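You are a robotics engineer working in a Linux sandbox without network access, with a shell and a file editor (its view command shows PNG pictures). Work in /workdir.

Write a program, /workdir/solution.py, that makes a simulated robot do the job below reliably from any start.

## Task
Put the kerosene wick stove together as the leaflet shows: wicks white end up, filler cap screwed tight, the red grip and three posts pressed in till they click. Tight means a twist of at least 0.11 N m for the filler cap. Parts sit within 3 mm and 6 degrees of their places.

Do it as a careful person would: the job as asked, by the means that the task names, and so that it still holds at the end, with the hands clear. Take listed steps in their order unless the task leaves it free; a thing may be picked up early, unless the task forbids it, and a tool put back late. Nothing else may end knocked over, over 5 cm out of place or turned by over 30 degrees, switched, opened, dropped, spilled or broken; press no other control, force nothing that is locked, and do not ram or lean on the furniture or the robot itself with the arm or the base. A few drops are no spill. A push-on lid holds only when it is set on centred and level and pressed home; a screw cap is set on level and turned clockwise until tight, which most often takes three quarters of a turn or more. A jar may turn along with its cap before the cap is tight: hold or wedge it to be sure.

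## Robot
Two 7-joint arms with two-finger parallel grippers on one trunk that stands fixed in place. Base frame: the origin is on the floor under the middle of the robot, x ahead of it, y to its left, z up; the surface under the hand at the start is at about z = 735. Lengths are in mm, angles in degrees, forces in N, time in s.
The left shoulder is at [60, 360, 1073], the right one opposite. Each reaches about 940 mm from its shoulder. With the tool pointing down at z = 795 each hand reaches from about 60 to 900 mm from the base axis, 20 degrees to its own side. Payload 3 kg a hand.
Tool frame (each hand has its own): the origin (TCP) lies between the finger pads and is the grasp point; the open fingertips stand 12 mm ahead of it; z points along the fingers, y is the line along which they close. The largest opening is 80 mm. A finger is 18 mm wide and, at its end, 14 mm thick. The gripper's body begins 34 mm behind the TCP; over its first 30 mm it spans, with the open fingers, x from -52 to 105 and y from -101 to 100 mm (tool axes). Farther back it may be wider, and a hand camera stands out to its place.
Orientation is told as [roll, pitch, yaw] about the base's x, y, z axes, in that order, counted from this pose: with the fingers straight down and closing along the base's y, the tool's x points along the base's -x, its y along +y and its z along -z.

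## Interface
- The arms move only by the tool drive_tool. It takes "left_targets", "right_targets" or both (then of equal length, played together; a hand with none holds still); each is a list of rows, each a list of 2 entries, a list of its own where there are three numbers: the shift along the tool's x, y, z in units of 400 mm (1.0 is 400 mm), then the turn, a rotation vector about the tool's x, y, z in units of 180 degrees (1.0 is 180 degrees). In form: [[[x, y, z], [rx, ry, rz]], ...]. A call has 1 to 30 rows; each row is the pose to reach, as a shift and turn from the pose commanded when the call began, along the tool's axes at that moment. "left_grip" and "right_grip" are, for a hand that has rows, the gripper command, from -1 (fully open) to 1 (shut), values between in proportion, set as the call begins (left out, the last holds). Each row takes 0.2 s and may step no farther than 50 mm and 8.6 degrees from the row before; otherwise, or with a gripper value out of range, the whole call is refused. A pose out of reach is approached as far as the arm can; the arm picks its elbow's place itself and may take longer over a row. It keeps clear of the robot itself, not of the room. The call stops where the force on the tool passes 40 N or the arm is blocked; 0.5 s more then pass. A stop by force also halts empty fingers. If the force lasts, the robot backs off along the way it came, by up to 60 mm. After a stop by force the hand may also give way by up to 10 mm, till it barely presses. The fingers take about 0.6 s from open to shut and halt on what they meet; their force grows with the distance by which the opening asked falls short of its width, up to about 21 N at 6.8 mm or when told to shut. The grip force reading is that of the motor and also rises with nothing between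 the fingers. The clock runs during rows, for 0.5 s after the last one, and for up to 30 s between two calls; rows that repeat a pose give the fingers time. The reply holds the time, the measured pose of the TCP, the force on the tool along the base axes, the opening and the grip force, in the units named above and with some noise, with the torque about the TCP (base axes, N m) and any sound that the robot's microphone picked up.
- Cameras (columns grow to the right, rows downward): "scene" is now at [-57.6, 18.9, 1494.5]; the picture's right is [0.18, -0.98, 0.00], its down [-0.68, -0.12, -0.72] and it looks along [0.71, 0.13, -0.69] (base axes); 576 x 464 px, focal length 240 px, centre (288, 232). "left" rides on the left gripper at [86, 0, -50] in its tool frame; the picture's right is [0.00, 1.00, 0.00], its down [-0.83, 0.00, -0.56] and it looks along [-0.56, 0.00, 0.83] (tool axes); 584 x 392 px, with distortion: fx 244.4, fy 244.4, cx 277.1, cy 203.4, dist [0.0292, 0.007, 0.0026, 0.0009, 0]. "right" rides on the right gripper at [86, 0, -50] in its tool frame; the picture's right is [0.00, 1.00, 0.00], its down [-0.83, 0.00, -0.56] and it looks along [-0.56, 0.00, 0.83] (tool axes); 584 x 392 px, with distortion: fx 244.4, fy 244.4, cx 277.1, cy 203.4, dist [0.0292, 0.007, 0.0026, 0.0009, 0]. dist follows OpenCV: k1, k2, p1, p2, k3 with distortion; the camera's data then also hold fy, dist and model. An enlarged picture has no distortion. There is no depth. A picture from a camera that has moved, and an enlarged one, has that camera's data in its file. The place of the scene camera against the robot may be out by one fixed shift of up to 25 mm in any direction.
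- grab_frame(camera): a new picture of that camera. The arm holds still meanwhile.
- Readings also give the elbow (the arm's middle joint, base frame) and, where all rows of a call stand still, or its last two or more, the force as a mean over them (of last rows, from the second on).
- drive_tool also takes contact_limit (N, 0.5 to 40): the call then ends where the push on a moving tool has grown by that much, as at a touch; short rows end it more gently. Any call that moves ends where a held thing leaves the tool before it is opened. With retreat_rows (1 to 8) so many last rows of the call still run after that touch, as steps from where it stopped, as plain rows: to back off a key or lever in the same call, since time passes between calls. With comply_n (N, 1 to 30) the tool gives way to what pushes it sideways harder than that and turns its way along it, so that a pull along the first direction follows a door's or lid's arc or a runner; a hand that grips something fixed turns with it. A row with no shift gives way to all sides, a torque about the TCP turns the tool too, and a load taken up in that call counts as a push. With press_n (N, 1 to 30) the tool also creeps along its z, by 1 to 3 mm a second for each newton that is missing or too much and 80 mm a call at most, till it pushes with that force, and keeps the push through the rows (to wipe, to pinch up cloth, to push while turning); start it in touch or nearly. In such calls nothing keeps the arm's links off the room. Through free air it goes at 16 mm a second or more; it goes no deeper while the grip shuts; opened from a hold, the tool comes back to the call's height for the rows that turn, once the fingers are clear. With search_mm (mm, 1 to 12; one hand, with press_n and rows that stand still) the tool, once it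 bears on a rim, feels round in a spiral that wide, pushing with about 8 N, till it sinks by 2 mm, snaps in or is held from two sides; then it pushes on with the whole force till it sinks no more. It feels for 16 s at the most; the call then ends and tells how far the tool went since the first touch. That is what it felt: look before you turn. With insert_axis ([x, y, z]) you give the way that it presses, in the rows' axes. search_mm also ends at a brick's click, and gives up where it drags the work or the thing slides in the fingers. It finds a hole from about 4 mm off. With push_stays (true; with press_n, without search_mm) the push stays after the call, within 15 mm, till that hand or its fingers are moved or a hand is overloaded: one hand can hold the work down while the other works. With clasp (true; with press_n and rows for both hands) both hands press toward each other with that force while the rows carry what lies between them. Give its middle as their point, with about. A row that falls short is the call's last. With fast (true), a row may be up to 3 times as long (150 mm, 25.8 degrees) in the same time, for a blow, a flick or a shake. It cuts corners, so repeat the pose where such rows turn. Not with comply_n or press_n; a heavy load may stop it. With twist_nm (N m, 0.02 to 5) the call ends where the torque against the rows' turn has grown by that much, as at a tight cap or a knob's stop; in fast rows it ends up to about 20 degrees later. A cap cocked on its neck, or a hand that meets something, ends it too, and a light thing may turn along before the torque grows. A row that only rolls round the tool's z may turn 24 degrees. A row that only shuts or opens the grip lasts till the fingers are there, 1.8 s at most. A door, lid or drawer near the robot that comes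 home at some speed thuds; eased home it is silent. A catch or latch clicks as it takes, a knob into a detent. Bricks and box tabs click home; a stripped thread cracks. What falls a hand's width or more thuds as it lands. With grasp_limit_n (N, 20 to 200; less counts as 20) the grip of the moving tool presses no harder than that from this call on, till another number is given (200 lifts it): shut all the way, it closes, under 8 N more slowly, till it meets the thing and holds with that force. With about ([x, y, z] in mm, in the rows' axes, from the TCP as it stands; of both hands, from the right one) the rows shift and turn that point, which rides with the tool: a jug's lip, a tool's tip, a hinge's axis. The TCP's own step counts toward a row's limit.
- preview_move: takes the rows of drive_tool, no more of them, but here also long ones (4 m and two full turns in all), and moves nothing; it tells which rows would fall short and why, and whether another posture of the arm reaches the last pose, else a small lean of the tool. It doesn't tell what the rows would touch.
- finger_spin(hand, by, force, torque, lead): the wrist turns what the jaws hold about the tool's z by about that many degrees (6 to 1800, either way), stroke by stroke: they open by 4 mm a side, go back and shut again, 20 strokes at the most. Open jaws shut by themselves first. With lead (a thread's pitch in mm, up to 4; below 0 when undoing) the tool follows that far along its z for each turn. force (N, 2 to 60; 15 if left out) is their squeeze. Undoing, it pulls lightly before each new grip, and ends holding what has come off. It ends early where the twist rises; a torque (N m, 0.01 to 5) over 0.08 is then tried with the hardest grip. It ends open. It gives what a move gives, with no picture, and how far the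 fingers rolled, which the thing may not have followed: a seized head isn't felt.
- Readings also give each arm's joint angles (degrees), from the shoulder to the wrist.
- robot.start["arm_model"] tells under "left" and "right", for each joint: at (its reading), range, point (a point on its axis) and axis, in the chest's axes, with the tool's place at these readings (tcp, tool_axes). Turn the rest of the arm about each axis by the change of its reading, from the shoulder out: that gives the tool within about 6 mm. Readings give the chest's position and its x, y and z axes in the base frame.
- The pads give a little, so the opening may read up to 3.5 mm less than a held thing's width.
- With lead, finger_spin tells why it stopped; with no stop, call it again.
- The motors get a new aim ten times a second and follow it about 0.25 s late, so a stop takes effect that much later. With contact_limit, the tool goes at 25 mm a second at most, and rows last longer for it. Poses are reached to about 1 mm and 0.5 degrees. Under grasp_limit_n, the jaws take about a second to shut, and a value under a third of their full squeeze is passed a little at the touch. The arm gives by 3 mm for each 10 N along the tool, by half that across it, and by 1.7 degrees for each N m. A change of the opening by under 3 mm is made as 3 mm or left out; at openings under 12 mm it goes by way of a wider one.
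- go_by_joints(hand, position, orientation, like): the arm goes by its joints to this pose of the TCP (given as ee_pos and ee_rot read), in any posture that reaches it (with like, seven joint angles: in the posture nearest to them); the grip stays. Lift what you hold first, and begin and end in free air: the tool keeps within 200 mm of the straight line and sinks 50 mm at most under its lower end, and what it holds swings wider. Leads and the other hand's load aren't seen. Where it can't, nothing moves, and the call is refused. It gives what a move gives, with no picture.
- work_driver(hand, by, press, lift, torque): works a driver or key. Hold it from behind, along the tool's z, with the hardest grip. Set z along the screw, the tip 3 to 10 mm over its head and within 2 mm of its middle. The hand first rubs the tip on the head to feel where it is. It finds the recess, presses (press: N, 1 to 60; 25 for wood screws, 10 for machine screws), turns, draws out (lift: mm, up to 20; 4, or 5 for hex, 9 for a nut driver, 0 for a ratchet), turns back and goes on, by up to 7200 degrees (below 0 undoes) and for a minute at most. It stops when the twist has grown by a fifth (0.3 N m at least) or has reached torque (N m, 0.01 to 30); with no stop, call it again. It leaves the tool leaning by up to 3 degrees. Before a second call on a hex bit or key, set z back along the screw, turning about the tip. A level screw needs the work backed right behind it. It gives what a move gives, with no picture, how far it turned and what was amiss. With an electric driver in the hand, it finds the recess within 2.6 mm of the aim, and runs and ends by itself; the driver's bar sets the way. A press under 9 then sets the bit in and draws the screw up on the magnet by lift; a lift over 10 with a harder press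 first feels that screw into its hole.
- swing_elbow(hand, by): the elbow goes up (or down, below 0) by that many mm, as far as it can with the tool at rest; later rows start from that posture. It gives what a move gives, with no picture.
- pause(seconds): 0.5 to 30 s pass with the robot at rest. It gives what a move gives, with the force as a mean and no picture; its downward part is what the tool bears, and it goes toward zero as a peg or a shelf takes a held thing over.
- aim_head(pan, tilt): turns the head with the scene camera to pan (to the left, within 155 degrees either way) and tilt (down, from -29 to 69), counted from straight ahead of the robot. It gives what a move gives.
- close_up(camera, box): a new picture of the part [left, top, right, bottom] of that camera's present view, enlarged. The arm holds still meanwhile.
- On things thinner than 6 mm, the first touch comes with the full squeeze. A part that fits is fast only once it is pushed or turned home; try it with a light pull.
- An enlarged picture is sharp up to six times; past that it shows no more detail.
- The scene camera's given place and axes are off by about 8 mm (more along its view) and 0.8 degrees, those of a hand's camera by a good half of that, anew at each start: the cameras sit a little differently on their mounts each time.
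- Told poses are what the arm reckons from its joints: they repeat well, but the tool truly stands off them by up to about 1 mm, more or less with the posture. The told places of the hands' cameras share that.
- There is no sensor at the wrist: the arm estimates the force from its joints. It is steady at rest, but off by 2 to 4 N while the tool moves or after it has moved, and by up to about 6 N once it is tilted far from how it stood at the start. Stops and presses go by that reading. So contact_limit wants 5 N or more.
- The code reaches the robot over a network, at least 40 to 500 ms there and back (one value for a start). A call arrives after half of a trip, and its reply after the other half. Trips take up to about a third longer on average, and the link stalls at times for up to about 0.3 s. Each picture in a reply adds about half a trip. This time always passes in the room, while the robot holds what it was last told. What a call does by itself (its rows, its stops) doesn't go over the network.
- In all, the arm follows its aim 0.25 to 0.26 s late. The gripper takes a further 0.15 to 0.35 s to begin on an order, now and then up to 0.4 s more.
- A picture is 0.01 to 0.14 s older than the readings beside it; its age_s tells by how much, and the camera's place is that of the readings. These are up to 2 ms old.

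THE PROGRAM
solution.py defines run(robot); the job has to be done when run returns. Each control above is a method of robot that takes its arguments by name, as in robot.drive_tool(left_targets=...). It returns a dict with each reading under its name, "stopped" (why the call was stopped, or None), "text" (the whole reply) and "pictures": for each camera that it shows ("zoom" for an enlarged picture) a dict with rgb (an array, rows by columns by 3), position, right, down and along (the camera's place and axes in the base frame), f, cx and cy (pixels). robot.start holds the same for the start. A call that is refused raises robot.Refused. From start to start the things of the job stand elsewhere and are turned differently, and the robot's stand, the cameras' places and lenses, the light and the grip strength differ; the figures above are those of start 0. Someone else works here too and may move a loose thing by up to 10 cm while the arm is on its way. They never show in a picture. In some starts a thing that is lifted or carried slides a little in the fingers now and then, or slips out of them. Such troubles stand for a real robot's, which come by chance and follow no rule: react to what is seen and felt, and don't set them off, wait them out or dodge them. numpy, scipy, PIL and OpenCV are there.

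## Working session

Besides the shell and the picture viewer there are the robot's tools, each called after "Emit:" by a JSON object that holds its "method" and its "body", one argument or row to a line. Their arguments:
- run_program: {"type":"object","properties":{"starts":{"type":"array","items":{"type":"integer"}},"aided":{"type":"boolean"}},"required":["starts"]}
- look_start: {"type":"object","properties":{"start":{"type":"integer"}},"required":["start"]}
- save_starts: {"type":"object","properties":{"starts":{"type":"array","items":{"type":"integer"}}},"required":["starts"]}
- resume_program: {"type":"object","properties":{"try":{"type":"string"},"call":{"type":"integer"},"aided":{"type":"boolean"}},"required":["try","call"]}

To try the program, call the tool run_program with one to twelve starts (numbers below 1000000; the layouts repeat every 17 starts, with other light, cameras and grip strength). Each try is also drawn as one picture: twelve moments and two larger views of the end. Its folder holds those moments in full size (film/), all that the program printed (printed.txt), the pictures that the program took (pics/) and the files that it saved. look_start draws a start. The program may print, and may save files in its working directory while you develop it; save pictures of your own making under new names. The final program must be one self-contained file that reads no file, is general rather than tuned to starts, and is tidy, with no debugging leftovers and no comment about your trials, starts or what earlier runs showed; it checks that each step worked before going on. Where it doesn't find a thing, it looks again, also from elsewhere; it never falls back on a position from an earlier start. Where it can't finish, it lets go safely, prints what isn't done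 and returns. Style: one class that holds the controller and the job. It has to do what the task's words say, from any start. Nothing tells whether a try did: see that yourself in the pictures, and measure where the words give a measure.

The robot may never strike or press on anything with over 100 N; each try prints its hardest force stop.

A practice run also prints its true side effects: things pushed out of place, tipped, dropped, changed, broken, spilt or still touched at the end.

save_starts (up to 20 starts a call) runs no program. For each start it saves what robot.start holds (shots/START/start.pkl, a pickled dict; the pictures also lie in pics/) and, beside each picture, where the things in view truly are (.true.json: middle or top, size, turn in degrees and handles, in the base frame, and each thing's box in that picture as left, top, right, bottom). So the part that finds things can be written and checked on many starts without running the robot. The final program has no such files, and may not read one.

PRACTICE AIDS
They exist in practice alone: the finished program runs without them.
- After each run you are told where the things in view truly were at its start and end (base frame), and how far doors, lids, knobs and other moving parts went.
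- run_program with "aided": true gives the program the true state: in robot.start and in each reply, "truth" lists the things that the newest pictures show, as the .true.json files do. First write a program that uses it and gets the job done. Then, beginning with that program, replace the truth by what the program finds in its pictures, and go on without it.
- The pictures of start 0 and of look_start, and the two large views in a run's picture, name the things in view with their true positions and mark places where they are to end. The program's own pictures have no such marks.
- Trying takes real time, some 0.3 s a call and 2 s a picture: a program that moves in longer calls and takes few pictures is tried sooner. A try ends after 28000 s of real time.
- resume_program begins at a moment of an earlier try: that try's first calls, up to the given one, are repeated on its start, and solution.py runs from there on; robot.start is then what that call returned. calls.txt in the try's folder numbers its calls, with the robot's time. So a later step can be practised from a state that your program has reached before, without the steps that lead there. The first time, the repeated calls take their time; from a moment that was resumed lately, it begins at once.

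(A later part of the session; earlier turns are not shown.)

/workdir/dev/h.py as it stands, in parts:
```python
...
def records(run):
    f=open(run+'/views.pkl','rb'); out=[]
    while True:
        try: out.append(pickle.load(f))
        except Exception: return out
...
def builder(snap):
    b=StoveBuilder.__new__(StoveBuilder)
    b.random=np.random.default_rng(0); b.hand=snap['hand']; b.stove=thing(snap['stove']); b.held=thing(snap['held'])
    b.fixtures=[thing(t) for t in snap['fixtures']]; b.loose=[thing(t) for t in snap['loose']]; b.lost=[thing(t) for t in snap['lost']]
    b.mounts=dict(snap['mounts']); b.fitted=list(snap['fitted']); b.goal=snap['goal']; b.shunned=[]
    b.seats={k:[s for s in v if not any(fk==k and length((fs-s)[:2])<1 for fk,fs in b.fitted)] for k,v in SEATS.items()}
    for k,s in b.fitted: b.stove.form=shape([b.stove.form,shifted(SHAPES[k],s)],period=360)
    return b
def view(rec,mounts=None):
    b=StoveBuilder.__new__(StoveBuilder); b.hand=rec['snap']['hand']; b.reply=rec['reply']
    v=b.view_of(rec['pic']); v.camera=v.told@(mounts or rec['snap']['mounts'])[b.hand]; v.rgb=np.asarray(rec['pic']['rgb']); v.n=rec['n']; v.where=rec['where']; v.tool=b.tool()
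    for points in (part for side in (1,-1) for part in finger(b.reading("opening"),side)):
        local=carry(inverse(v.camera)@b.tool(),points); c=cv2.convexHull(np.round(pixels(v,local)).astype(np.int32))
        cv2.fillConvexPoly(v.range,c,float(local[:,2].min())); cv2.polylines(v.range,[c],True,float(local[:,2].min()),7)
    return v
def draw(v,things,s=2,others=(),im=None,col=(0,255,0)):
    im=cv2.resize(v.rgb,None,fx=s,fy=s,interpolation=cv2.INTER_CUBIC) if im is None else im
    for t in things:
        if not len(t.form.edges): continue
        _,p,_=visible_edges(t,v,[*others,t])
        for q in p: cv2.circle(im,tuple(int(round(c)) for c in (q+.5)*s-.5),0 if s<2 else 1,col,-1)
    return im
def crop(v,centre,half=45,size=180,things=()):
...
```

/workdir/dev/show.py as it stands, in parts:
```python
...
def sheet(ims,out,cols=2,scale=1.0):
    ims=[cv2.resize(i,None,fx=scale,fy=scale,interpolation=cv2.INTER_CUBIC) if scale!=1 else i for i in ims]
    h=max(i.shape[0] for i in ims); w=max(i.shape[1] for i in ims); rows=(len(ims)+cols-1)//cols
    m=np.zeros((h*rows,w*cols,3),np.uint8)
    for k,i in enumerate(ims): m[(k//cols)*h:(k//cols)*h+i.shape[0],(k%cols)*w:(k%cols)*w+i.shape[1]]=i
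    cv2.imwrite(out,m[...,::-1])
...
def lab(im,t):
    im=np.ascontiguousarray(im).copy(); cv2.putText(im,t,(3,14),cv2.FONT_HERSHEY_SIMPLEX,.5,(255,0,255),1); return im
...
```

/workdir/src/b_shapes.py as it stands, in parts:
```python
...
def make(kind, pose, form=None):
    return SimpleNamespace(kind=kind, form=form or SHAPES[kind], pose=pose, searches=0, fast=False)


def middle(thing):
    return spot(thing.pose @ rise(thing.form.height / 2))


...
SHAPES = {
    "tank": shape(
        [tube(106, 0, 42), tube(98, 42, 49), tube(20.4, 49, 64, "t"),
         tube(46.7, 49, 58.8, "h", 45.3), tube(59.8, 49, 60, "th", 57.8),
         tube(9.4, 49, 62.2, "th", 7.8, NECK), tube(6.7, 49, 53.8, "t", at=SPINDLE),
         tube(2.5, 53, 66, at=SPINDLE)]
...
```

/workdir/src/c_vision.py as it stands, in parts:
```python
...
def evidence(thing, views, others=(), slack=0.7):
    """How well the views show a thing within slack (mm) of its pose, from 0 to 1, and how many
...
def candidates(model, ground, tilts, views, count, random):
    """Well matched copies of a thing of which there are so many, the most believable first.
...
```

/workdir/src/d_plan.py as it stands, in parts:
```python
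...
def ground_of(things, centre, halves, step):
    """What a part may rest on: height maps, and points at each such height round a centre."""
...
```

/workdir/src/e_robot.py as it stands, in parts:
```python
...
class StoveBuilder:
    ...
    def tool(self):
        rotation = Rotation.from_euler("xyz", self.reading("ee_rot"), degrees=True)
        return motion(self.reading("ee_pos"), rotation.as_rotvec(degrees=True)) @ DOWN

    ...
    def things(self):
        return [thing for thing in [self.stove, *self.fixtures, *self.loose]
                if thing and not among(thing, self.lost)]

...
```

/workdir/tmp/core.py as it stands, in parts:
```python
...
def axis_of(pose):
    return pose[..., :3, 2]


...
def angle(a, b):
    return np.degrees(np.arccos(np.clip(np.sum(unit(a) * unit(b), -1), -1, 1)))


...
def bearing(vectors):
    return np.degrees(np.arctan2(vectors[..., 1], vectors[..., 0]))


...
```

```bash
cd /workdir; cut -c1-170 runs/019_start3/log.txt | grep -v 'lower gap' | grep -v 'accept' | grep -v 'refit_held' | grep -v 'stops so far' | sed -n '5,400p' | grep -v ' refit #' | head -150
```

```text
  124    9   recognise #66 views18 nearNone lost['red grip', 'filler cap', 'wick', 'wick']
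  124   16    restore drum [792.1 -24.0 747.0|t0@-173] mid[791.8 -24.  801. ] b0.57 
  124   21    restore wide sleeve [791.7 -212.7 747.0|t0@-169] mid[ 791.6 -212.8  792. ] b0.46 
  124   32    restore pan support [701.4 550.1 747.0|t0@4] mid[701.4 550.1 758.2] b0.41 
  124   37    restore narrow sleeve [757.3 381.2 747.0|t0@-125] mid[757.2 381.1 789. ] b0.55 
  124   39    restore spreader [649.3 384.8 747.0|t0@-109] mid[649.3 384.8 760.5] b0.54 
  124   42    restore post [677.0 -164.2 747.0|t0@-75] mid[ 677.  -164.2  814. ] b0.52 
  124   42    restore post [677.0 -74.1 747.0|t0@-26] mid[677.  -74.1 814. ] b0.49 
  124   42    restore post [677.0 -119.1 747.0|t0@-89] mid[ 677.  -119.1  814. ] b0.47 
  124   44    restore filler cap [612.4 274.6 747.0|t0@-139] mid[612.4 274.6 755.4] b0.49 
  124   48    restore wick [652.5 -25.9 747.0|t0@-164] mid[652.5 -25.9 769.8] b0.52 
  124   48    restore wick [658.5 7.2 747.0|t0@-147] mid[658.5   7.2 769.8] b0.52 
  124   48    restore wick [633.1 -240.2 747.0|t0@86] mid[ 633.1 -240.2  769.8] b0.52 
  124   48    restore wick [706.6 10.2 747.0|t0@168] mid[706.6  10.2 769.8] b0.49 
  124   48    restore wick [570.4 92.4 735.0|t0@-134] mid[570.4  92.4 757.8] b0.48 
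  124   58    restore wick [571.9 -46.1 740.8|t90@180] mid[549.1 -45.9 740.8] b0.36 HINT
  124   60    restore red grip [594.3 173.9 747.0|t0@-82] mid[594.3 173.9 756.4] b0.67 
  124   62   recognise #66 views18 nearNone lost['wick']
  124   74    restore wick [571.9 -45.9 740.8|t90@180] mid[549.1 -45.8 740.8] b0.38 HINT
  169   74   lose post [677.0 -119.1 747.0|t0@-89]
  169   75   recognise #75 views3 near[549.1 -45.8 762. ] lost['wick', 'post']
  169   77    restore wick [571.3 -45.9 740.8|t90@180] mid[548.5 -45.9 740.8] b0.45 
  193   78   recognise #85 views3 near[ 677.  -119.1  762. ] lost['post']
  193   80    restore post [677.0 -119.1 747.0|t0@138] mid[ 677.  -119.1  814. ] b0.48 
  193   80  survey [array([-1.6, -3. ,  2.7, -3.5, -6.8,  0.7]), array([ 5.4,  4.5,  0. , -0.7,  0.9, -2.3])]
  193   81  choose_goal [719.2 143.2 747. ] rel[-28. -48.  -0.]
  202   81    checked #87 left  cost1.5 grasp[ 0.   0.  15.2] t0 pick- put[723 191 811|t0@109 r-82 s598] 
  224   82   checked #96 left red grip cost2.1 grasp[ 0.   0.  20.6] t15 pick[594 174 768|t15@-33 r30 s447] put[767 70 822|t15@-50 r16 s635] 
  232   82      lose red grip [594.3 174.0 747.0|t0@-83]
  232   82      !! refit RuntimeError("the red grip isn't where it was expected")
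  249   83   recognise #108 views3 near[594.3 174.  762. ] lost['red grip']
  249   85    restore red grip [618.4 223.1 747.0|t0@-158] mid[618.4 223.1 756.4] b0.56 
  249   85   checked #109 left red grip cost0.9 grasp[ 0.   0.  17.6] t10 pick[618 223 765|t10@-48 r9 s473] put[767 70 819|t10@-60 r6 s652] 
  272   86     call #117 drive_tool  [766.5  69.2 827.2] F[-0.4  0.5 -1.4] op22.8 stopped in row 6 (left hand): touch
  277   86    checked #122 left  cost0.2 grasp[-2.1  0.  35.1] t10 pick- put[765 71 836|t10@-38 r29 s642] 
  290   87    call #128 drive_tool {'press_n': 24} [765.6  72.  834.1] F[-10.9   5.4  23.8] op0.0 heard: snap
  296   87     call #132 pause  [765.1  72.5 869.8] F[ 0.3  0.6 -0.4] op36.0 
  298   87   checked #135 left filler cap cost0.3 grasp[ 0.   0.  15.8] t0 pick[612 275 763|t0@41 r34 s482] put[635 143 819|t0@103 r39 s529] 
  316   88     call #143 drive_tool  [635.  142.6 817.6] F[ 0.3 -1.5 -0.4] op27.6 stopped in row 6 (left hand): touch
  319   89    checked #147 left  cost0.0 grasp[-0.  0. 22.] t0 pick- put[635 143 825|t0@105 r-89 s528] 
  383   89    call #151 finger_spin {'by': 720} [634.  143.  822.9] F[ 0.4 -0.4 -1.6] op43.8 fingers rolled: 720.0 | strokes: 6
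  423   89    call #153 finger_spin {'by': 360} [634.1 143.4 822.7] F[-1.7 -0.3 -1.2] op43.2 fingers rolled: 342.0 | strokes: 5 | stopped: the twist at the wrist rose to 
  426  101   checked #157 left wick cost0.6 grasp[ 0.  0. 35.] t0 pick[570 93 770|t0@46 r89 s497] put[741 114 832|t0@104 r89 s637] 
  482  114   checked #170 right wick cost3.0 grasp[ 0.  0. 38.] t20 pick[633 -240 785|t20@-4 r-63 s451] put[704 114 835|t20@23 r-59 s652] 
  524  125   checked #184 left wick cost3.6 grasp[ 0.  0. 35.] t0 pick[658 7 782|t0@33 r19 s612] put[738 177 832|t0@100 r21 s616] 
  546  125     call #193 drive_tool  [739.7 176.1 831.8] F[ 0.6 -0.7  1.1] op11.1 stopped in row 8 (left hand): touch
  549  133   checked #197 left wick cost3.5 grasp[ 0.  0. 38.] t25 pick[652 -26 785|t25@-54 r21 s561] put[686 145 835|t25@-40 r21 s507] 
  577  134     call #206 drive_tool  [686.2 143.8 835.2] F[-1.  -0.1  0.2] op10.8 stopped in row 8 (left hand): touch
  580  150   checked #210 left drum cost1.4 grasp[  0.   63.7 104. ] t15 pick[728 -32 851|t15@-82 r-11 s656] put[780 268 851|t15@-60 r-11 s608] ASIDE
  618  157   checked #222 left wick cost2.4 grasp[ 0.  0. 38.] t15 pick[706 10 785|t15@48 r-54 s643] put[703 176 835|t15@50 r-65 s564] 
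  645  157     call #230 drive_tool  [703.6 175.9 835.6] F[ 0.3 -0.7  0. ] op10.8 stopped in row 8 (left hand): touch
  665  167   checked #235 right post cost0.0 grasp[  0.    0.  116.8] t0 pick[677 -74 864|t0@153 r-17 s592] put[675 -10 864|t0@60 r-15 s620] ASIDE
  703  180   checked #248 left post cost0.3 grasp[  0.    0.  116.8] t0 pick[675 -12 864|t0@69 r15 s631] put[615 250 864|t0@-40 r16 s478] ASIDE
  747  195   checked #263 right post cost0.0 grasp[  0.    0.  116.8] t0 pick[677 -119 864|t0@-42 r-28 s574] put[675 -10 864|t0@50 r-25 s620] ASIDE
  768  220   checked #275 right post cost0.3 grasp[  0.    0.  116.8] t0 pick[674 -10 864|t0@57 r82 s618] put[655 25 864|t0@160 r82 s621] ASIDE
  812  221     call #285 drive_tool  [654.8  25.  864.3] F[-1.8  0.2  0.3] op13.2 stopped in row 4 (right hand): touch
  816  245   checked #289 right post cost0.1 grasp[  0.    0.  116.8] t0 pick[655 25 864|t0@115 r-73 s620] put[695 -10 864|t0@0 r-74 s637] ASIDE
  864  271   checked #302 right post cost0.2 grasp[  0.    0.  116.8] t0 pick[694 -10 864|t0@179 r85 s638] put[660 15 864|t0@160 r83 s620] ASIDE
  912  289   checked #315 right post cost0.2 grasp[  0.    0.  116.8] t0 pick[660 15 864|t1@138 r-19 s620] put[705 -10 864|t0@50 r-23 s646] ASIDE
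  952  317   checked #328 right post cost0.2 grasp[  0.    0.  116.8] t0 pick[705 -11 864|t0@34 r11 s645] put[660 -10 864|t0@90 r15 s607] ASIDE
  998  337   checked #340 right post cost0.2 grasp[  0.    0.  116.8] t5 pick[660 -11 864|t5@-17 r85 s595] put[710 -10 864|t5@-20 r86 s639] ASIDE
 1035  338     call #349 drive_tool  [711.  -10.3 876. ] F[-1.8  0.7 -0.1] op12.6 stopped in row 4 (right hand): touch
 1036  338     call #350 drive_tool  [710.  -10.6 876.1] F[-2.2 -0.3  0.2] op12.3 stopped in row 3 (right hand): touch
 1036  338    !! put RuntimeError("the post doesn't go down")
 1036  339   checked #351 right post cost0.1 grasp[ -0.1   0.1 116.8] t3 pick- put[665 -5 864|t3@171 r-75 s621] ASIDE
 1050  339     call #356 drive_tool  [665.4  -5.4 875.8] F[-0.2 -1.1  1.1] op12.6 stopped in row 3 (right hand): touch
 1051  339     call #357 drive_tool  [666.4  -6.3 875.7] F[-0.2 -1.5  0.4] op12.6 stopped in row 3 (right hand): touch
 1051  339    !! put RuntimeError("the post doesn't go down")
 1051  341   checked #358 right post cost0.0 grasp[  0.1  -0.4 117. ] t1 pick- put[665 -5 864|t1@-169 r-55 s617] ASIDE
 1058  341     call #361 drive_tool  [666.   -5.5 875.8] F[-2.4 -0.2 -0.1] op12.6 stopped in row 3 (right hand): touch
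 1059  341     call #362 drive_tool  [665.4  -5.2 875.6] F[-2.4 -1.1 -0.2] op12.6 stopped in row 3 (right hand): touch
 1059  341    !! put RuntimeError("the post doesn't go down")
 1059  342   checked #363 right post cost0.0 grasp[  0.   -0.6 116.9] t1 pick- put[665 -5 864|t1@-144 r-35 s617] ASIDE
 1066  343     call #366 drive_tool  [665.3  -4.6 875.6] F[-1.7  0.8  0. ] op12.6 stopped in row 3 (right hand): touch
 1067  343     call #367 drive_tool  [665.9  -5.8 875.5] F[-1.1 -0.7  0.5] op12.6 stopped in row 3 (right hand): touch
 1067  343    !! put RuntimeError("the post doesn't go down")
 1067  344   checked #368 right post cost0.0 grasp[  0.1  -0.6 116.9] t0 pick- put[666 -5 864|t0@-104 r-15 s615] ASIDE
 1074  344     call #372 drive_tool  [665.7  -4.5 875.6] F[-1.1 -1.9 -0.6] op12.6 stopped in row 3 (right hand): touch
 1076  344     call #373 drive_tool  [664.8  -5.2 875.5] F[-1.3 -0.9  0. ] op12.6 stopped in row 3 (right hand): touch
 1076  344    !! put RuntimeError("the post doesn't go down")
 1076  345   checked #374 right post cost0.0 grasp[  0.1  -0.6 117. ] t1 pick- put[666 -5 864|t1@38 r5 s611] ASIDE
 1082  345     call #377 drive_tool  [665.7  -4.3 875.7] F[-2.  -1.7 -0.3] op12.6 stopped in row 3 (right hand): touch
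 1083  345     call #378 drive_tool  [665.2  -3.9 875.6] F[-1.9 -1.7 -0.6] op12.6 stopped in row 3 (right hand): touch
 1083  345    !! put RuntimeError("the post doesn't go down")
 1083  347   checked #379 right post cost0.0 grasp[  0.2  -0.5 117. ] t1 pick- put[665 -5 864|t1@72 r25 s611] ASIDE
 1090  347     call #383 drive_tool  [666.7  -4.9 875.5] F[-1.2 -0.3  0.9] op12.6 stopped in row 3 (right hand): touch
 1092  347     call #384 drive_tool  [665.6  -4.4 875.5] F[-1.8 -0.3 -0.1] op12.6 stopped in row 3 (right hand): touch
 1092  347    !! put RuntimeError("the post doesn't go down")
 1092  348   checked #385 right post cost0.0 grasp[  0.3  -0.4 117.2] t3 pick- put[665 -5 864|t3@104 r45 s611] ASIDE
 1099  349     call #389 drive_tool  [666.1  -4.1 875.5] F[-1.1 -0.7  0.6] op12.6 stopped in row 3 (right hand): touch
 1101  349     call #390 drive_tool  [665.   -4.6 875.6] F[-1.2 -0.7  0.3] op12.6 stopped in row 3 (right hand): touch
 1101  349    !! put RuntimeError("the post doesn't go down")
 1101  350   checked #391 right post cost0.1 grasp[  0.3  -0.2 117.1] t5 pick- put[665 -5 864|t5@128 r66 s616] ASIDE
 1107  351     call #394 drive_tool  [664.4  -4.5 875.6] F[-1.9  0.6  1. ] op12.6 stopped in row 3 (right hand): touch
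 1109  351     call #395 drive_tool  [664.9  -4.8 875.6] F[-1.9  0.1  0.9] op12.6 stopped in row 3 (right hand): touch
 1109  351    !! put RuntimeError("the post doesn't go down")
 1109  352   checked #396 right post cost0.1 grasp[  0.2   0.2 117. ] t5 pick- put[665 -5 864|t5@151 r86 s623] ASIDE
 1115  353     call #399 drive_tool  [665.3  -5.3 875.5] F[-0.8 -1.1  1.7] op12.6 stopped in row 3 (right hand): touch
 1116  353     call #400 drive_tool  [664.1  -5.7 875.4] F[-1.  -0.8  0.9] op12.6 stopped in row 3 (right hand): touch
 1116  353    !! put RuntimeError("the post doesn't go down")
 1116  354   checked #401 right post cost0.1 grasp[  0.2   0.4 117. ] t5 pick- put[665 -5 864|t5@-31 r-97 s605] ASIDE
 1130  354     call #405 drive_tool  [665.2  -4.8 875.3] F[-1.2 -0.8  0. ] op12.6 stopped in row 3 (right hand): touch
 1132  354     call #406 drive_tool  [665.2  -5.  875.3] F[-1.2 -1.1 -0.1] op12.6 stopped in row 3 (right hand): touch
 1132  354    !! put RuntimeError("the post doesn't go down")
 1132  356   checked #407 right post cost0.3 grasp[  0.3   0.  117.1] t6 pick- put[665 -5 864|t6@165 r106 s629] ASIDE
 1147  356     call #411 drive_tool  [665.7  -5.5 875.4] F[-1.  -1.4 -0.6] op12.6 stopped in row 3 (right hand): touch
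 1148  356     call #412 drive_tool  [664.1  -5.3 875.2] F[-0.3 -1.1 -0.2] op12.6 stopped in row 3 (right hand): touch
 1148  356    !! put RuntimeError("the post doesn't go down")
 1148  358   checked #413 right post cost0.3 grasp[  0.2   0.5 117.1] t6 pick- put[710 -9 864|t6@-8 r-74 s633] ASIDE
 1162  358     call #417 drive_tool  [710.4  -9.6 875.4] F[-1.4 -0.5  0. ] op12.6 stopped in row 3 (right hand): touch
 1164  358     call #418 drive_tool  [710.  -10.1 875.4] F[-2.  -0.7  0.6] op12.6 stopped in row 3 (right hand): touch
 1164  358    !! put RuntimeError("the post doesn't go down")
 1164  359   checked #419 right post cost0.2 grasp[  0.2   0.  117.1] t7 pick- put[710 -10 864|t7@20 r-44 s627] ASIDE
 1170  359     call #422 drive_tool  [711.1 -10.6 875.5] F[-1.2 -0.4 -0.3] op12.6 stopped in row 3 (right hand): touch
 1172  359     call #423 drive_tool  [710.7  -9.6 875.5] F[-1.1 -0.8  0.1] op12.6 stopped in row 3 (right hand): touch
 1172  359    !! put RuntimeError("the post doesn't go down")
 1172  361   checked #424 right post cost0.2 grasp[  0.4  -0.2 117.3] t7 pick- put[710 -10 864|t7@61 r-2 s630] ASIDE
 1179  361     call #427 drive_tool  [710.2  -9.6 875.4] F[-0.6 -0.9 -0.2] op12.6 stopped in row 3 (right hand): touch
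 1180  361     call #428 drive_tool  [710.4  -9.3 875.4] F[-0.7 -0.7 -0.5] op12.6 stopped in row 3 (right hand): touch
 1180  361    !! put RuntimeError("the post doesn't go down")
 1180  362   checked #429 right post cost0.2 grasp[  0.3  -0.1 117.4] t7 pick- put[710 -10 864|t7@44 r-23 s627] ASIDE
 1186  363     call #432 drive_tool  [711.2  -9.9 875.3] F[-2.6 -1.5  0. ] op12.6 stopped in row 3 (right hand): touch
 1188  363     call #433 drive_tool  [710.6  -9.5 875.3] F[-2.8 -1.5  0.5] op12.6 stopped in row 3 (right hand): touch
 1188  363    !! put RuntimeError("the post doesn't go down")
 1188  364   checked #434 right post cost0.2 grasp[  0.4  -0.2 117.4] t8 pick- put[665 -5 864|t8@7 r-66 s589] ASIDE
 1196  365     call #438 drive_tool  [665.9  -5.3 875.5] F[-1.7 -1.4 -0.1] op12.6 stopped in row 3 (right hand): touch
 1198  365     call #439 drive_tool  [665.6  -5.2 875.5] F[-1.2 -1.3  0.2] op12.6 stopped in row 3 (right hand): touch
 1198  365    !! put RuntimeError("the post doesn't go down")
 1198  366   checked #440 right post cost0.2 grasp[  0.5  -0.4 117.7] t9 pick- put[666 -5 865|t9@27 r-46 s583] ASIDE
 1204  366     call #443 drive_tool  [666.1  -4.4 875.5] F[ 0.  -0.6 -0.5] op12.6 stopped in row 3 (right hand): touch
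 1206  366     call #444 drive_tool  [665.4  -6.2 875.5] F[-0.6 -0.7 -0.3] op12.6 stopped in row 3 (right hand): touch
 1206  366    !! put RuntimeError("the post doesn't go down")
 1206  368   checked #445 right post cost0.2 grasp[  0.5  -0.4 117.8] t9 pick- put[666 -5 865|t9@47 r-25 s585] ASIDE
 1212  368     call #448 drive_tool  [666.7  -4.4 875.4] F[-0.9 -0.4  0.6] op12.6 stopped in row 3 (right hand): touch
 1214  368     call #449 drive_tool  [665.6  -4.7 875.4] F[-0.1 -0.3  0.3] op12.6 stopped in row 3 (right hand): touch
 1214  368    !! put RuntimeError("the post doesn't go down")
 1214  370   checked #450 right post cost0.2 grasp[  0.5  -0.5 117.8] t9 pick- put[666 -5 865|t9@68 r-4 s589] ASIDE
 1220  370     call #453 drive_tool  [665.2  -3.5 875.5] F[-1.  -0.3 -0.8] op12.6 stopped in row 2 (right hand): touch
 1222  370     call #454 drive_tool  [665.7  -4.7 875.4] F[-0.9 -1.1 -0.4] op12.6 stopped in row 3 (right hand): touch
 1222  370    !! put RuntimeError("the post doesn't go down")
 1222  371   checked #455 right post cost0.4 grasp[  0.5  -0.4 117.8] t10 pick- put[710 -9 865|t10@89 r19 s634] ASIDE
 1228  372     call #458 drive_tool  [710.5  -9.4 875.2] F[-1.2 -1.   0.1] op12.6 stopped in row 3 (right hand): touch
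 1230  372     call #459 drive_tool  [711.   -8.7 875.2] F[-1.3 -1.4 -0.4] op12.6 stopped in row 3 (right hand): touch
 1230  372    !! put RuntimeError("the post doesn't go down")
 1230  372   checked #460 right post cost0.4 grasp[  0.6  -0.3 117.9] t10 pick- put[710 -9 865|t10@106 r39 s644] ASIDE
 1236  373     call #463 drive_tool  [710.5  -9.2 875.2] F[-2.  -1.   0.3] op12.9 stopped in row 3 (right hand): touch
 1237  373     call #464 drive_tool  [710.4  -9.6 875.1] F[-1.5 -1.  -0.1] op12.9 stopped in row 3 (right hand): touch
 1237  373    !! put RuntimeError("the post doesn't go down")
 1237  374   checked #465 right post cost0.4 grasp[  0.6  -0.  117.9] t11 pick- put[711 -10 865|t11@-27 r-96 s629] ASIDE
 1248  374     call #468 drive_tool  [711.6 -10.1 875.1] F[-2.1  0.  -0.8] op12.9 stopped in row 4 (right hand): touch
```

```bash
cd /workdir; cat dev/h.py; cat dev/build.sh; cat dev/ed.py; cat dev/lay.py; cat dev/h2.py
```

```text
import sys,pickle,time,numpy as np,cv2,glob
sys.path.insert(0,'/workdir/tmp'); sys.path.insert(0,'/workdir/dev')
from core import *
from lay import lay
from show import sheet,lab
cv2.setNumThreads(1)
np.set_printoptions(precision=2,suppress=True,linewidth=200)
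NAMES={'burner drum':'drum','filler cap':'filler cap','flame spreader':'spreader','narrow pierced sleeve':'narrow sleeve','pan support':'pan support','stove post':'post','wick raiser grip':'red grip','wick tube':'wick','wide pierced sleeve':'wide sleeve'}
def truth(run): 
    k=int(run.split('start')[-1])%17
    return [(NAMES[t['name']],np.array(t['centre']),t['tilt'],t['yaw']) for t in lay(k) if t['name'] in NAMES]
def records(run):
    f=open(run+'/views.pkl','rb'); out=[]
    while True:
        try: out.append(pickle.load(f))
        except Exception: return out
def thing(t):
    if not t: return None
    x=make(t[0],t[1]); x.in_hand=t[2]; return x
def builder(snap):
    b=StoveBuilder.__new__(StoveBuilder)
    b.random=np.random.default_rng(0); b.hand=snap['hand']; b.stove=thing(snap['stove']); b.held=thing(snap['held'])
    b.fixtures=[thing(t) for t in snap['fixtures']]; b.loose=[thing(t) for t in snap['loose']]; b.lost=[thing(t) for t in snap['lost']]
    b.mounts=dict(snap['mounts']); b.fitted=list(snap['fitted']); b.goal=snap['goal']; b.shunned=[]
    b.seats={k:[s for s in v if not any(fk==k and length((fs-s)[:2])<1 for fk,fs in b.fitted)] for k,v in SEATS.items()}
    for k,s in b.fitted: b.stove.form=shape([b.stove.form,shifted(SHAPES[k],s)],period=360)
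    return b
def view(rec,mounts=None):
    b=StoveBuilder.__new__(StoveBuilder); b.hand=rec['snap']['hand']; b.reply=rec['reply']
    v=b.view_of(rec['pic']); v.camera=v.told@(mounts or rec['snap']['mounts'])[b.hand]; v.rgb=np.asarray(rec['pic']['rgb']); v.n=rec['n']; v.where=rec['where']; v.tool=b.tool()
    for points in (part for side in (1,-1) for part in finger(b.reading("opening"),side)):
        local=carry(inverse(v.camera)@b.tool(),points); c=cv2.convexHull(np.round(pixels(v,local)).astype(np.int32))
        cv2.fillConvexPoly(v.range,c,float(local[:,2].min())); cv2.polylines(v.range,[c],True,float(local[:,2].min()),7)
    return v
def draw(v,things,s=2,others=(),im=None,col=(0,255,0)):
    im=cv2.resize(v.rgb,None,fx=s,fy=s,interpolation=cv2.INTER_CUBIC) if im is None else im
    for t in things:
        if not len(t.form.edges): continue
        _,p,_=visible_edges(t,v,[*others,t])
        for q in p: cv2.circle(im,tuple(int(round(c)) for c in (q+.5)*s-.5),0 if s<2 else 1,col,-1)
    return im
def crop(v,centre,half=45,size=180,things=()):
    l=carry(inverse(v.camera),np.array([centre],float))[0]; p=pixels(v,l); r=half*v.focal/l[2]
    if not(0<p[0]<v.rgb.shape[1] and 0<p[1]<v.rgb.shape[0]) or l[2]<0: return None
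    s=size/2/r; M=np.array([[s,0,size/2-s*p[0]],[0,s,size/2-s*p[1]]])
    im=cv2.warpAffine(v.rgb,M,(size,size),flags=cv2.INTER_CUBIC)
    for t in things:
        _,q,_=visible_edges(t,v,[t])
        for x in q: cv2.circle(im,tuple(int(round(c)) for c in M@np.r_[x,1]),0,(0,255,0),-1)
    return im
#!/bin/bash
cd /workdir; cat src/a_geo.py src/b_shapes.py src/c_vision.py src/d_plan.py src/e_robot.py > tmp/core.py
if [ "$1" = final ]; then cp tmp/core.py solution.py; else (cat tmp/core.py dev/wrap.py; echo "DEV_STOP='$1'") > solution.py; fi
python -m py_compile solution.py && wc -l tmp/core.py; python -m pyflakes tmp/core.py 2>/dev/null
A,B,C,D,E=('/workdir/src/%s.py'%n for n in('a_geo','b_shapes','c_vision','d_plan','e_robot')); W='/workdir/dev/wrap.py'
def sub(p,a,b):
    s=open(p).read(); assert s.count(a)==1,(p,s.count(a),a[:60]); open(p,'w').write(s.replace(a,b))
def cut(p,a,b,new):
    s=open(p).read(); assert s.count(a)==1,(p,s.count(a),a[:60]); i=s.index(a); j=s.index(b,i+1) if b else len(s); open(p,'w').write(s[:i]+new+s[j:])
import json,glob,sys
def lay(k):
    out={}
    for f in sorted(glob.glob(f'/workdir/shots/{k}/pics/*.true.json')):
        d=json.load(open(f))
        if isinstance(d,dict): d=d.get('things',d)
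        for t in d:
            out[(t['name'],tuple(t['centre']))]=t
    return list(out.values())
if __name__=='__main__':
    for k in map(int,sys.argv[1:]):
        print('layout',k)
        for t in sorted(lay(k),key=lambda t:t['name']): print('  ',t['name'],t['centre'],t.get('size'),t['yaw'],t['tilt'],t['foot_top_z'])
from h import *
import core
MM=pickle.load(open('tmp/mounts.pkl','rb'))
def report(t,T,tag=''):
    c=min((x for x in T if x[0]==t.kind),key=lambda x:length(x[1]-middle(t))); e=middle(t)-c[1]; tl=angle(axis_of(t.pose),Z)
    return (length(e[:2])>2.4 or abs(e[2])>2.5 or abs(tl-c[2])>2 or c[2]>2 or t.b<.37 or tag),' | %s%s e%s t%.0f%s/%d b%.2f'%(tag[:1],t.kind[:6],'%.0f,%.0f,%.0f'%tuple(e),tl,'@%.0f'%bearing(axis_of(t.pose)) if 1<tl<179 else '',c[2],t.b)
for run in [r for a in sys.argv[1:] for r in sorted(glob.glob(a))]:
    R=records(run); snap=R[0]['snap']; T=truth(run); b=builder(snap); rec=iter(R[:-1]); t0=time.time(); old=b.restore
    def restore(t,f,c): t.b=f.belief; old(t,f,c)
    class Stop(Exception): pass
    def stop(): raise Stop
    def use(h): b.hand=h
    b.restore=restore; b.look=lambda *a:[] if a[1] in(50,70) and '018' in run else [view(next(rec),b.mounts)]; b.use=use; b.find_lost=stop
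    try: b.survey()
    except Stop: pass
    bs={k:'%.0f'%(100*min([t.b for t in b.loose if t.kind==k] or [0])) for k in SEATS}
    f=lambda m:np.r_[spot(m),10*rotation_of(m)]
    print(run[9:],'%.0fs'%(time.time()-t0),*bs.values(),end='')
    for t in b.loose:
        bad,s=report(t,T)
        if bad: print(s,end='')
    for t in b.lost: print(' | MISSING '+t.kind if t.pose is None else report(t,T,'?')[1],end='')
    for i,c in enumerate(sorted([t for t in T if t[2]>3 and t[0] in('wick','red grip','wide sleeve')],key=lambda t:t[1][1])):
        n=len(b.loose); b.recognise([view(r,b.mounts) for _,r in zip(range(3),rec)],np.r_[c[1][:2],762],60)
        for t in b.loose[n:]: print(report(t,T,'!')[1],end='')
    print(' LOST',[t.kind for t in b.lost],flush=True)
```

```bash
cd /workdir; cat dev/show.py | head -30; cat > dev/v.py <<'EOF'
# usage: v.py run:n ...   draws the believed things over recorded views
from h import *
ims=[]
for a in sys.argv[1:]:
    run,ns=a.split(':'); run=glob.glob('runs/'+run)[0]; R=records(run)
    for n in map(int,ns.split(',')):
        r=min((r for r in R if r['n']>0),key=lambda r:abs(r['n']-n)); b=builder(r['snap']); v=view(r)
        if b.held: b.held.pose=v.tool@b.held.in_hand
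        th=[t for t in b.things()+[b.held]*bool(b.held) if t.pose is not None]
        im=draw(v,th,s=1,others=th); ims.append(lab(im,'%s #%d %s'%(run[5:],r['n'],r['where'][-1])))
        print(run,r['n'],[(t.kind,'%.2f/%.2f'%e) for t in th if len(t.form.edges) and (e:=evidence(t,[v],th))[1]>0.03])
sheet(ims,2)
EOF
dev/build.sh "" ; python dev/v.py 019_start0:385 019_start1:315 019_start6:146,125 019_start3:348,356
```

```text
import sys,pickle,numpy as np,cv2
sys.path.insert(0,'/workdir/dev')
from lib import *
def sheet(ims,out,cols=2,scale=1.0):
    ims=[cv2.resize(i,None,fx=scale,fy=scale,interpolation=cv2.INTER_CUBIC) if scale!=1 else i for i in ims]
    h=max(i.shape[0] for i in ims); w=max(i.shape[1] for i in ims); rows=(len(ims)+cols-1)//cols
    m=np.zeros((h*rows,w*cols,3),np.uint8)
    for k,i in enumerate(ims): m[(k//cols)*h:(k//cols)*h+i.shape[0],(k%cols)*w:(k%cols)*w+i.shape[1]]=i
    cv2.imwrite(out,m[...,::-1])
def load(run): return pickle.load(open(run+'/log.pkl','rb'))
def lab(im,t):
    im=np.ascontiguousarray(im).copy(); cv2.putText(im,t,(3,14),cv2.FONT_HERSHEY_SIMPLEX,.5,(255,0,255),1); return im
def rect(pic,o,u,v,ru,rv,s=3,grid=10):
    """resample a picture on the plane o+a*u+b*v"""
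    a=np.arange(ru[0],ru[1],1/s); b=np.arange(rv[0],rv[1],1/s); A,B=np.meshgrid(a,b)
    P=np.asarray(o,float)+A.reshape(-1,1)*np.asarray(u,float)+B.reshape(-1,1)*np.asarray(v,float)
    uv=project(pic,P).astype(np.float32).reshape(*A.shape,2)
    im=cv2.remap(np.ascontiguousarray(pic['rgb']),uv[...,0]-.5,uv[...,1]-.5,cv2.INTER_CUBIC)
    if grid:
        ov=im.copy()
        for g in np.arange(np.ceil(ru[0]/grid)*grid,ru[1],grid):
            x=int(round((g-ru[0])*s)); cv2.line(ov,(x,0),(x,im.shape[0]),(0,255,255),1)
            if g%(2*grid)==0: cv2.putText(im,'%d'%g,(x+1,10),0,.35,(255,0,0),1);cv2.putText(ov,'%d'%g,(x+1,10),0,.35,(255,0,0),1)
        for g in np.arange(np.ceil(rv[0]/grid)*grid,rv[1],grid):
            y=int(round((g-rv[0])*s)); cv2.line(ov,(0,y),(im.shape[1],y),(0,255,255),1)
            if g%(2*grid)==0: cv2.putText(im,'%d'%g,(1,y-1),0,.35,(255,0,0),1);cv2.putText(ov,'%d'%g,(1,y-1),0,.35,(255,0,0),1)
        im=cv2.addWeighted(im,.75,ov,.25,0)
    return im
if __name__=='__main__':
    L=load(sys.argv[1]); idx=[int(a) for a in sys.argv[4:]] or range(len(L))
1493 tmp/core.py
runs/019_start0 385 [('tank', '0.58/0.06'), ('post', '0.34/0.36')]
runs/019_start1 315 [('tank', '0.32/0.06'), ('spreader', '0.39/0.71'), ('drum', '0.35/0.34')]
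runs/019_start6 146 [('tank', '0.34/0.08'), ('racks', '0.65/0.35'), ('drum', '0.45/0.17'), ('wick', '0.28/0.57'), ('wick', '0.41/0.03')]
runs/019_start6 125 [('tank', '0.35/0.51'), ('drum', '0.63/0.53'), ('wide sleeve', '0.41/0.09'), ('wick', '0.31/0.21'), ('wick', '0.50/0.76'), ('red grip', '0.23/0.44')]
runs/019_start3 347 [('tank', '0.44/0.55'), ('racks', '0.81/0.75'), ('wide sleeve', '0.47/0.05'), ('spreader', '-0.24/0.03'), ('post', '-0.01/0.24'), ('wick', '0.30/0.72'), ('post', '0.24/0.45')]
runs/019_start3 354 [('tank', '0.33/0.55'), ('racks', '0.84/0.97'), ('wide sleeve', '0.63/0.35'), ('post', '0.14/0.26'), ('wick', '0.24/0.33'), ('drum', '0.24/0.04'), ('post', '0.19/0.50')]Traceback (most recent call last):
  File "/workdir/dev/v.py", line 12, in <module>
    sheet(ims,2)
    ~~~~~^^^^^^^
  File "/workdir/dev/show.py", line 9, in sheet
    cv2.imwrite(out,m[...,::-1])
    ~~~~~~~~~~~^^^^^^^^^^^^^^^^^
cv2.error: OpenCV(4.12.0) :-1: error: (-5:Bad argument) in function 'imwrite'
> Overload resolution failed:
>  - Expected 'filename' to be a str or path-like object
>  - Expected 'filename' to be a str or path-like object
```

```bash
cd /workdir; sed -i "s/^sheet(ims,2)/sheet(ims,'tmp\/a.png',2)/" dev/v.py; python dev/v.py 019_start0:385 019_start1:315 019_start6:146,125 019_start3:348,356 >/dev/null
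```

```text
(no output)
```

View /workdir/tmp/a.png

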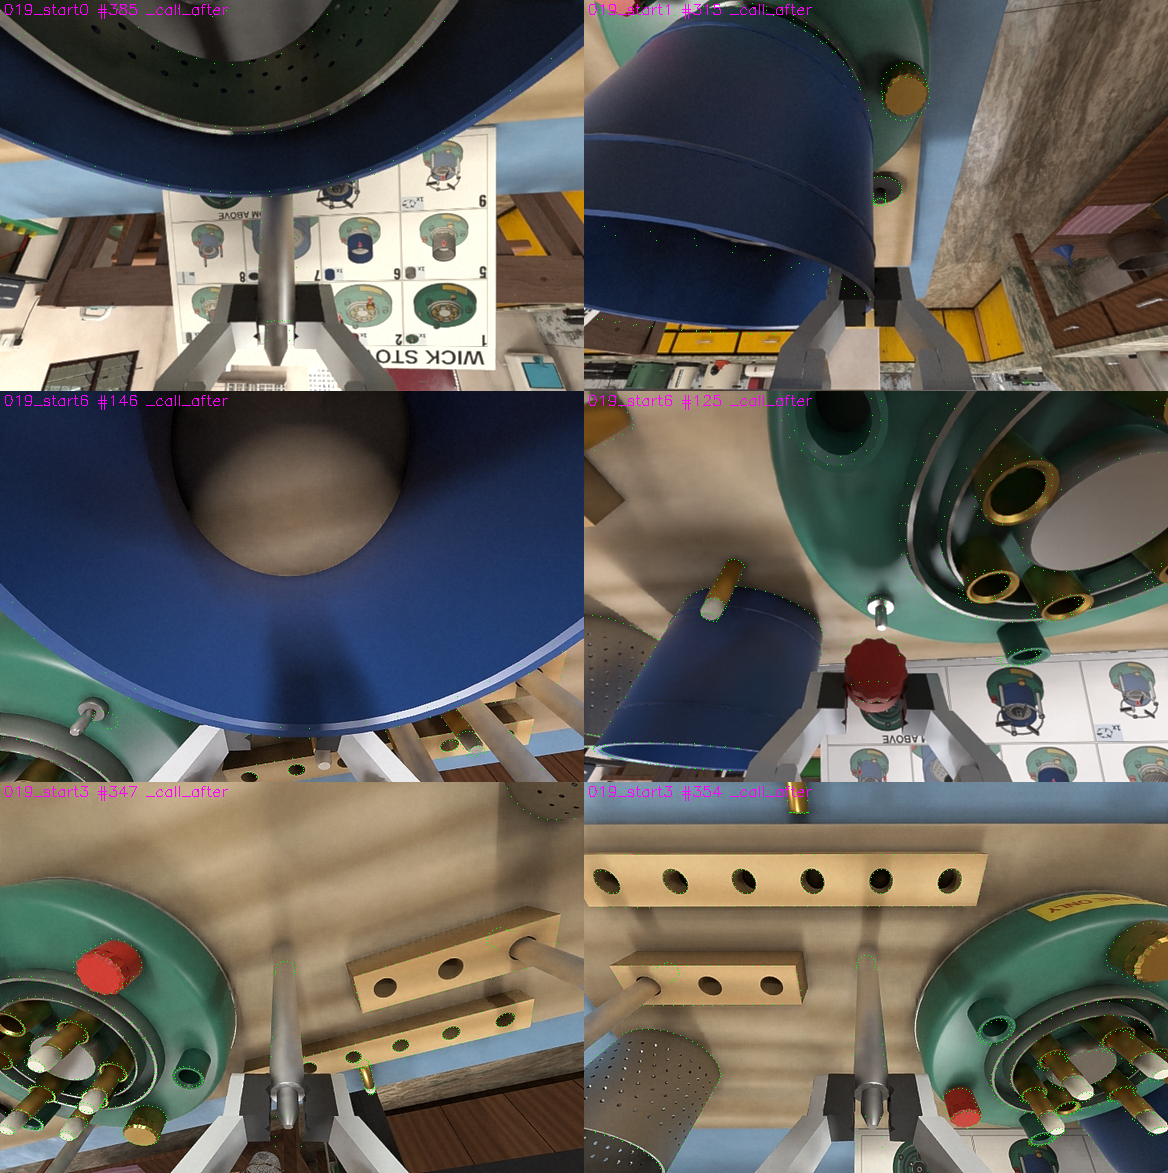

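```bash
cd /workdir; python dev/lay.py 6 | grep -i 'grip\|wick t'; cat > tmp/t.py <<'EOF'
import sys; sys.path.insert(0,'dev')
from h import *
R=records('runs/019_start6'); rs=[r for r in R if 65<r['n']<=75]; b=builder(rs[-1]['snap']); V=[view(r) for r in rs]
r119=[r for r in R if r['n']==119]; V2=V+[view(r) for r in r119]
near=np.array([566.4,164.8,762]); form=SHAPES['red grip']
ground=ground_of(b.things(),near,(140,140),3.6)
c=candidates(make('red grip',None),ground,[0,45,90,180],V,1,b.random)
for t in c[:12]: print(middle(t),'t%.0f@%.0f'%(angle(axis_of(t.pose),Z),bearing(axis_of(t.pose))),'%.2f'%t.belief,['%.2f'%evidence(t,[v])[0] for v in V2], '%.2f'%evidence(make('x',t.pose,form.marks),V,[t])[0])
ly=[t for t in c if angle(axis_of(t.pose),Z)>60][:1]
ims=[crop(v,middle(c[0]),28,290,th) for th in ([],c[:1],ly) for v in V2]
sheet(ims,'tmp/a.png',4)
EOF
python tmp/t.py
```

```text
   wick raiser grip [566.0, 165.0, 747.0] [24.0, 24.0, 20.0] 82.0 87 [731.0, 763.0]
   wick tube [575.0, -104.0, 754.0] [12.0, 12.0, 46.0] 159.0 46 [733.0, 776.0]
   wick tube [642.0, -129.0, 770.0] [12.0, 12.0, 46.0] 3.0 0 [747.0, 793.0]
   wick tube [747.0, -68.0, 770.0] [12.0, 12.0, 46.0] -9.0 0 [747.0, 793.0]
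   wick tube [656.0, -74.0, 770.0] [12.0, 12.0, 46.0] 102.0 0 [747.0, 793.0]
   wick tube [668.0, -315.0, 747.0] [12.0, 12.0, 46.0] 53.0 72 [732.0, 762.0]
   wick tube [648.0, -170.0, 770.0] [12.0, 12.0, 46.0] -69.0 0 [747.0, 793.0]
[566.34 166.31 744.4 ] t0@166 0.50 ['0.50', '0.52', '0.47', '0.39'] 0.40
[565.27 166.08 746.9 ] t90@173 0.50 ['0.60', '0.53', '0.56', '0.60'] 0.08
[565.27 166.07 746.9 ] t90@173 0.50 ['0.60', '0.53', '0.56', '0.60'] 0.08
[565.27 166.07 746.9 ] t90@173 0.50 ['0.60', '0.53', '0.56', '0.60'] 0.08
[566.35 166.27 744.4 ] t0@-132 0.50 ['0.50', '0.51', '0.47', '0.38'] 0.37
[566.15 166.18 745.03] t5@-119 0.47 ['0.46', '0.56', '0.48', '0.47'] 0.41
[565.27 166.07 746.9 ] t90@-7 0.46 ['0.60', '0.53', '0.56', '0.60'] -0.14
[565.27 166.08 746.9 ] t90@-7 0.46 ['0.60', '0.53', '0.56', '0.60'] -0.14
[565.27 166.07 746.9 ] t90@-7 0.46 ['0.60', '0.53', '0.56', '0.60'] -0.14
[566.21 165.98 745.52] t4@-60 0.46 ['0.45', '0.56', '0.47', '0.50'] 0.39
[566.2  165.93 745.93] t6@-56 0.45 ['0.43', '0.57', '0.47', '0.53'] 0.39
[566.25 166.26 744.4 ] t180@13 0.43 ['0.49', '0.52', '0.48', '0.39'] 0.52
```

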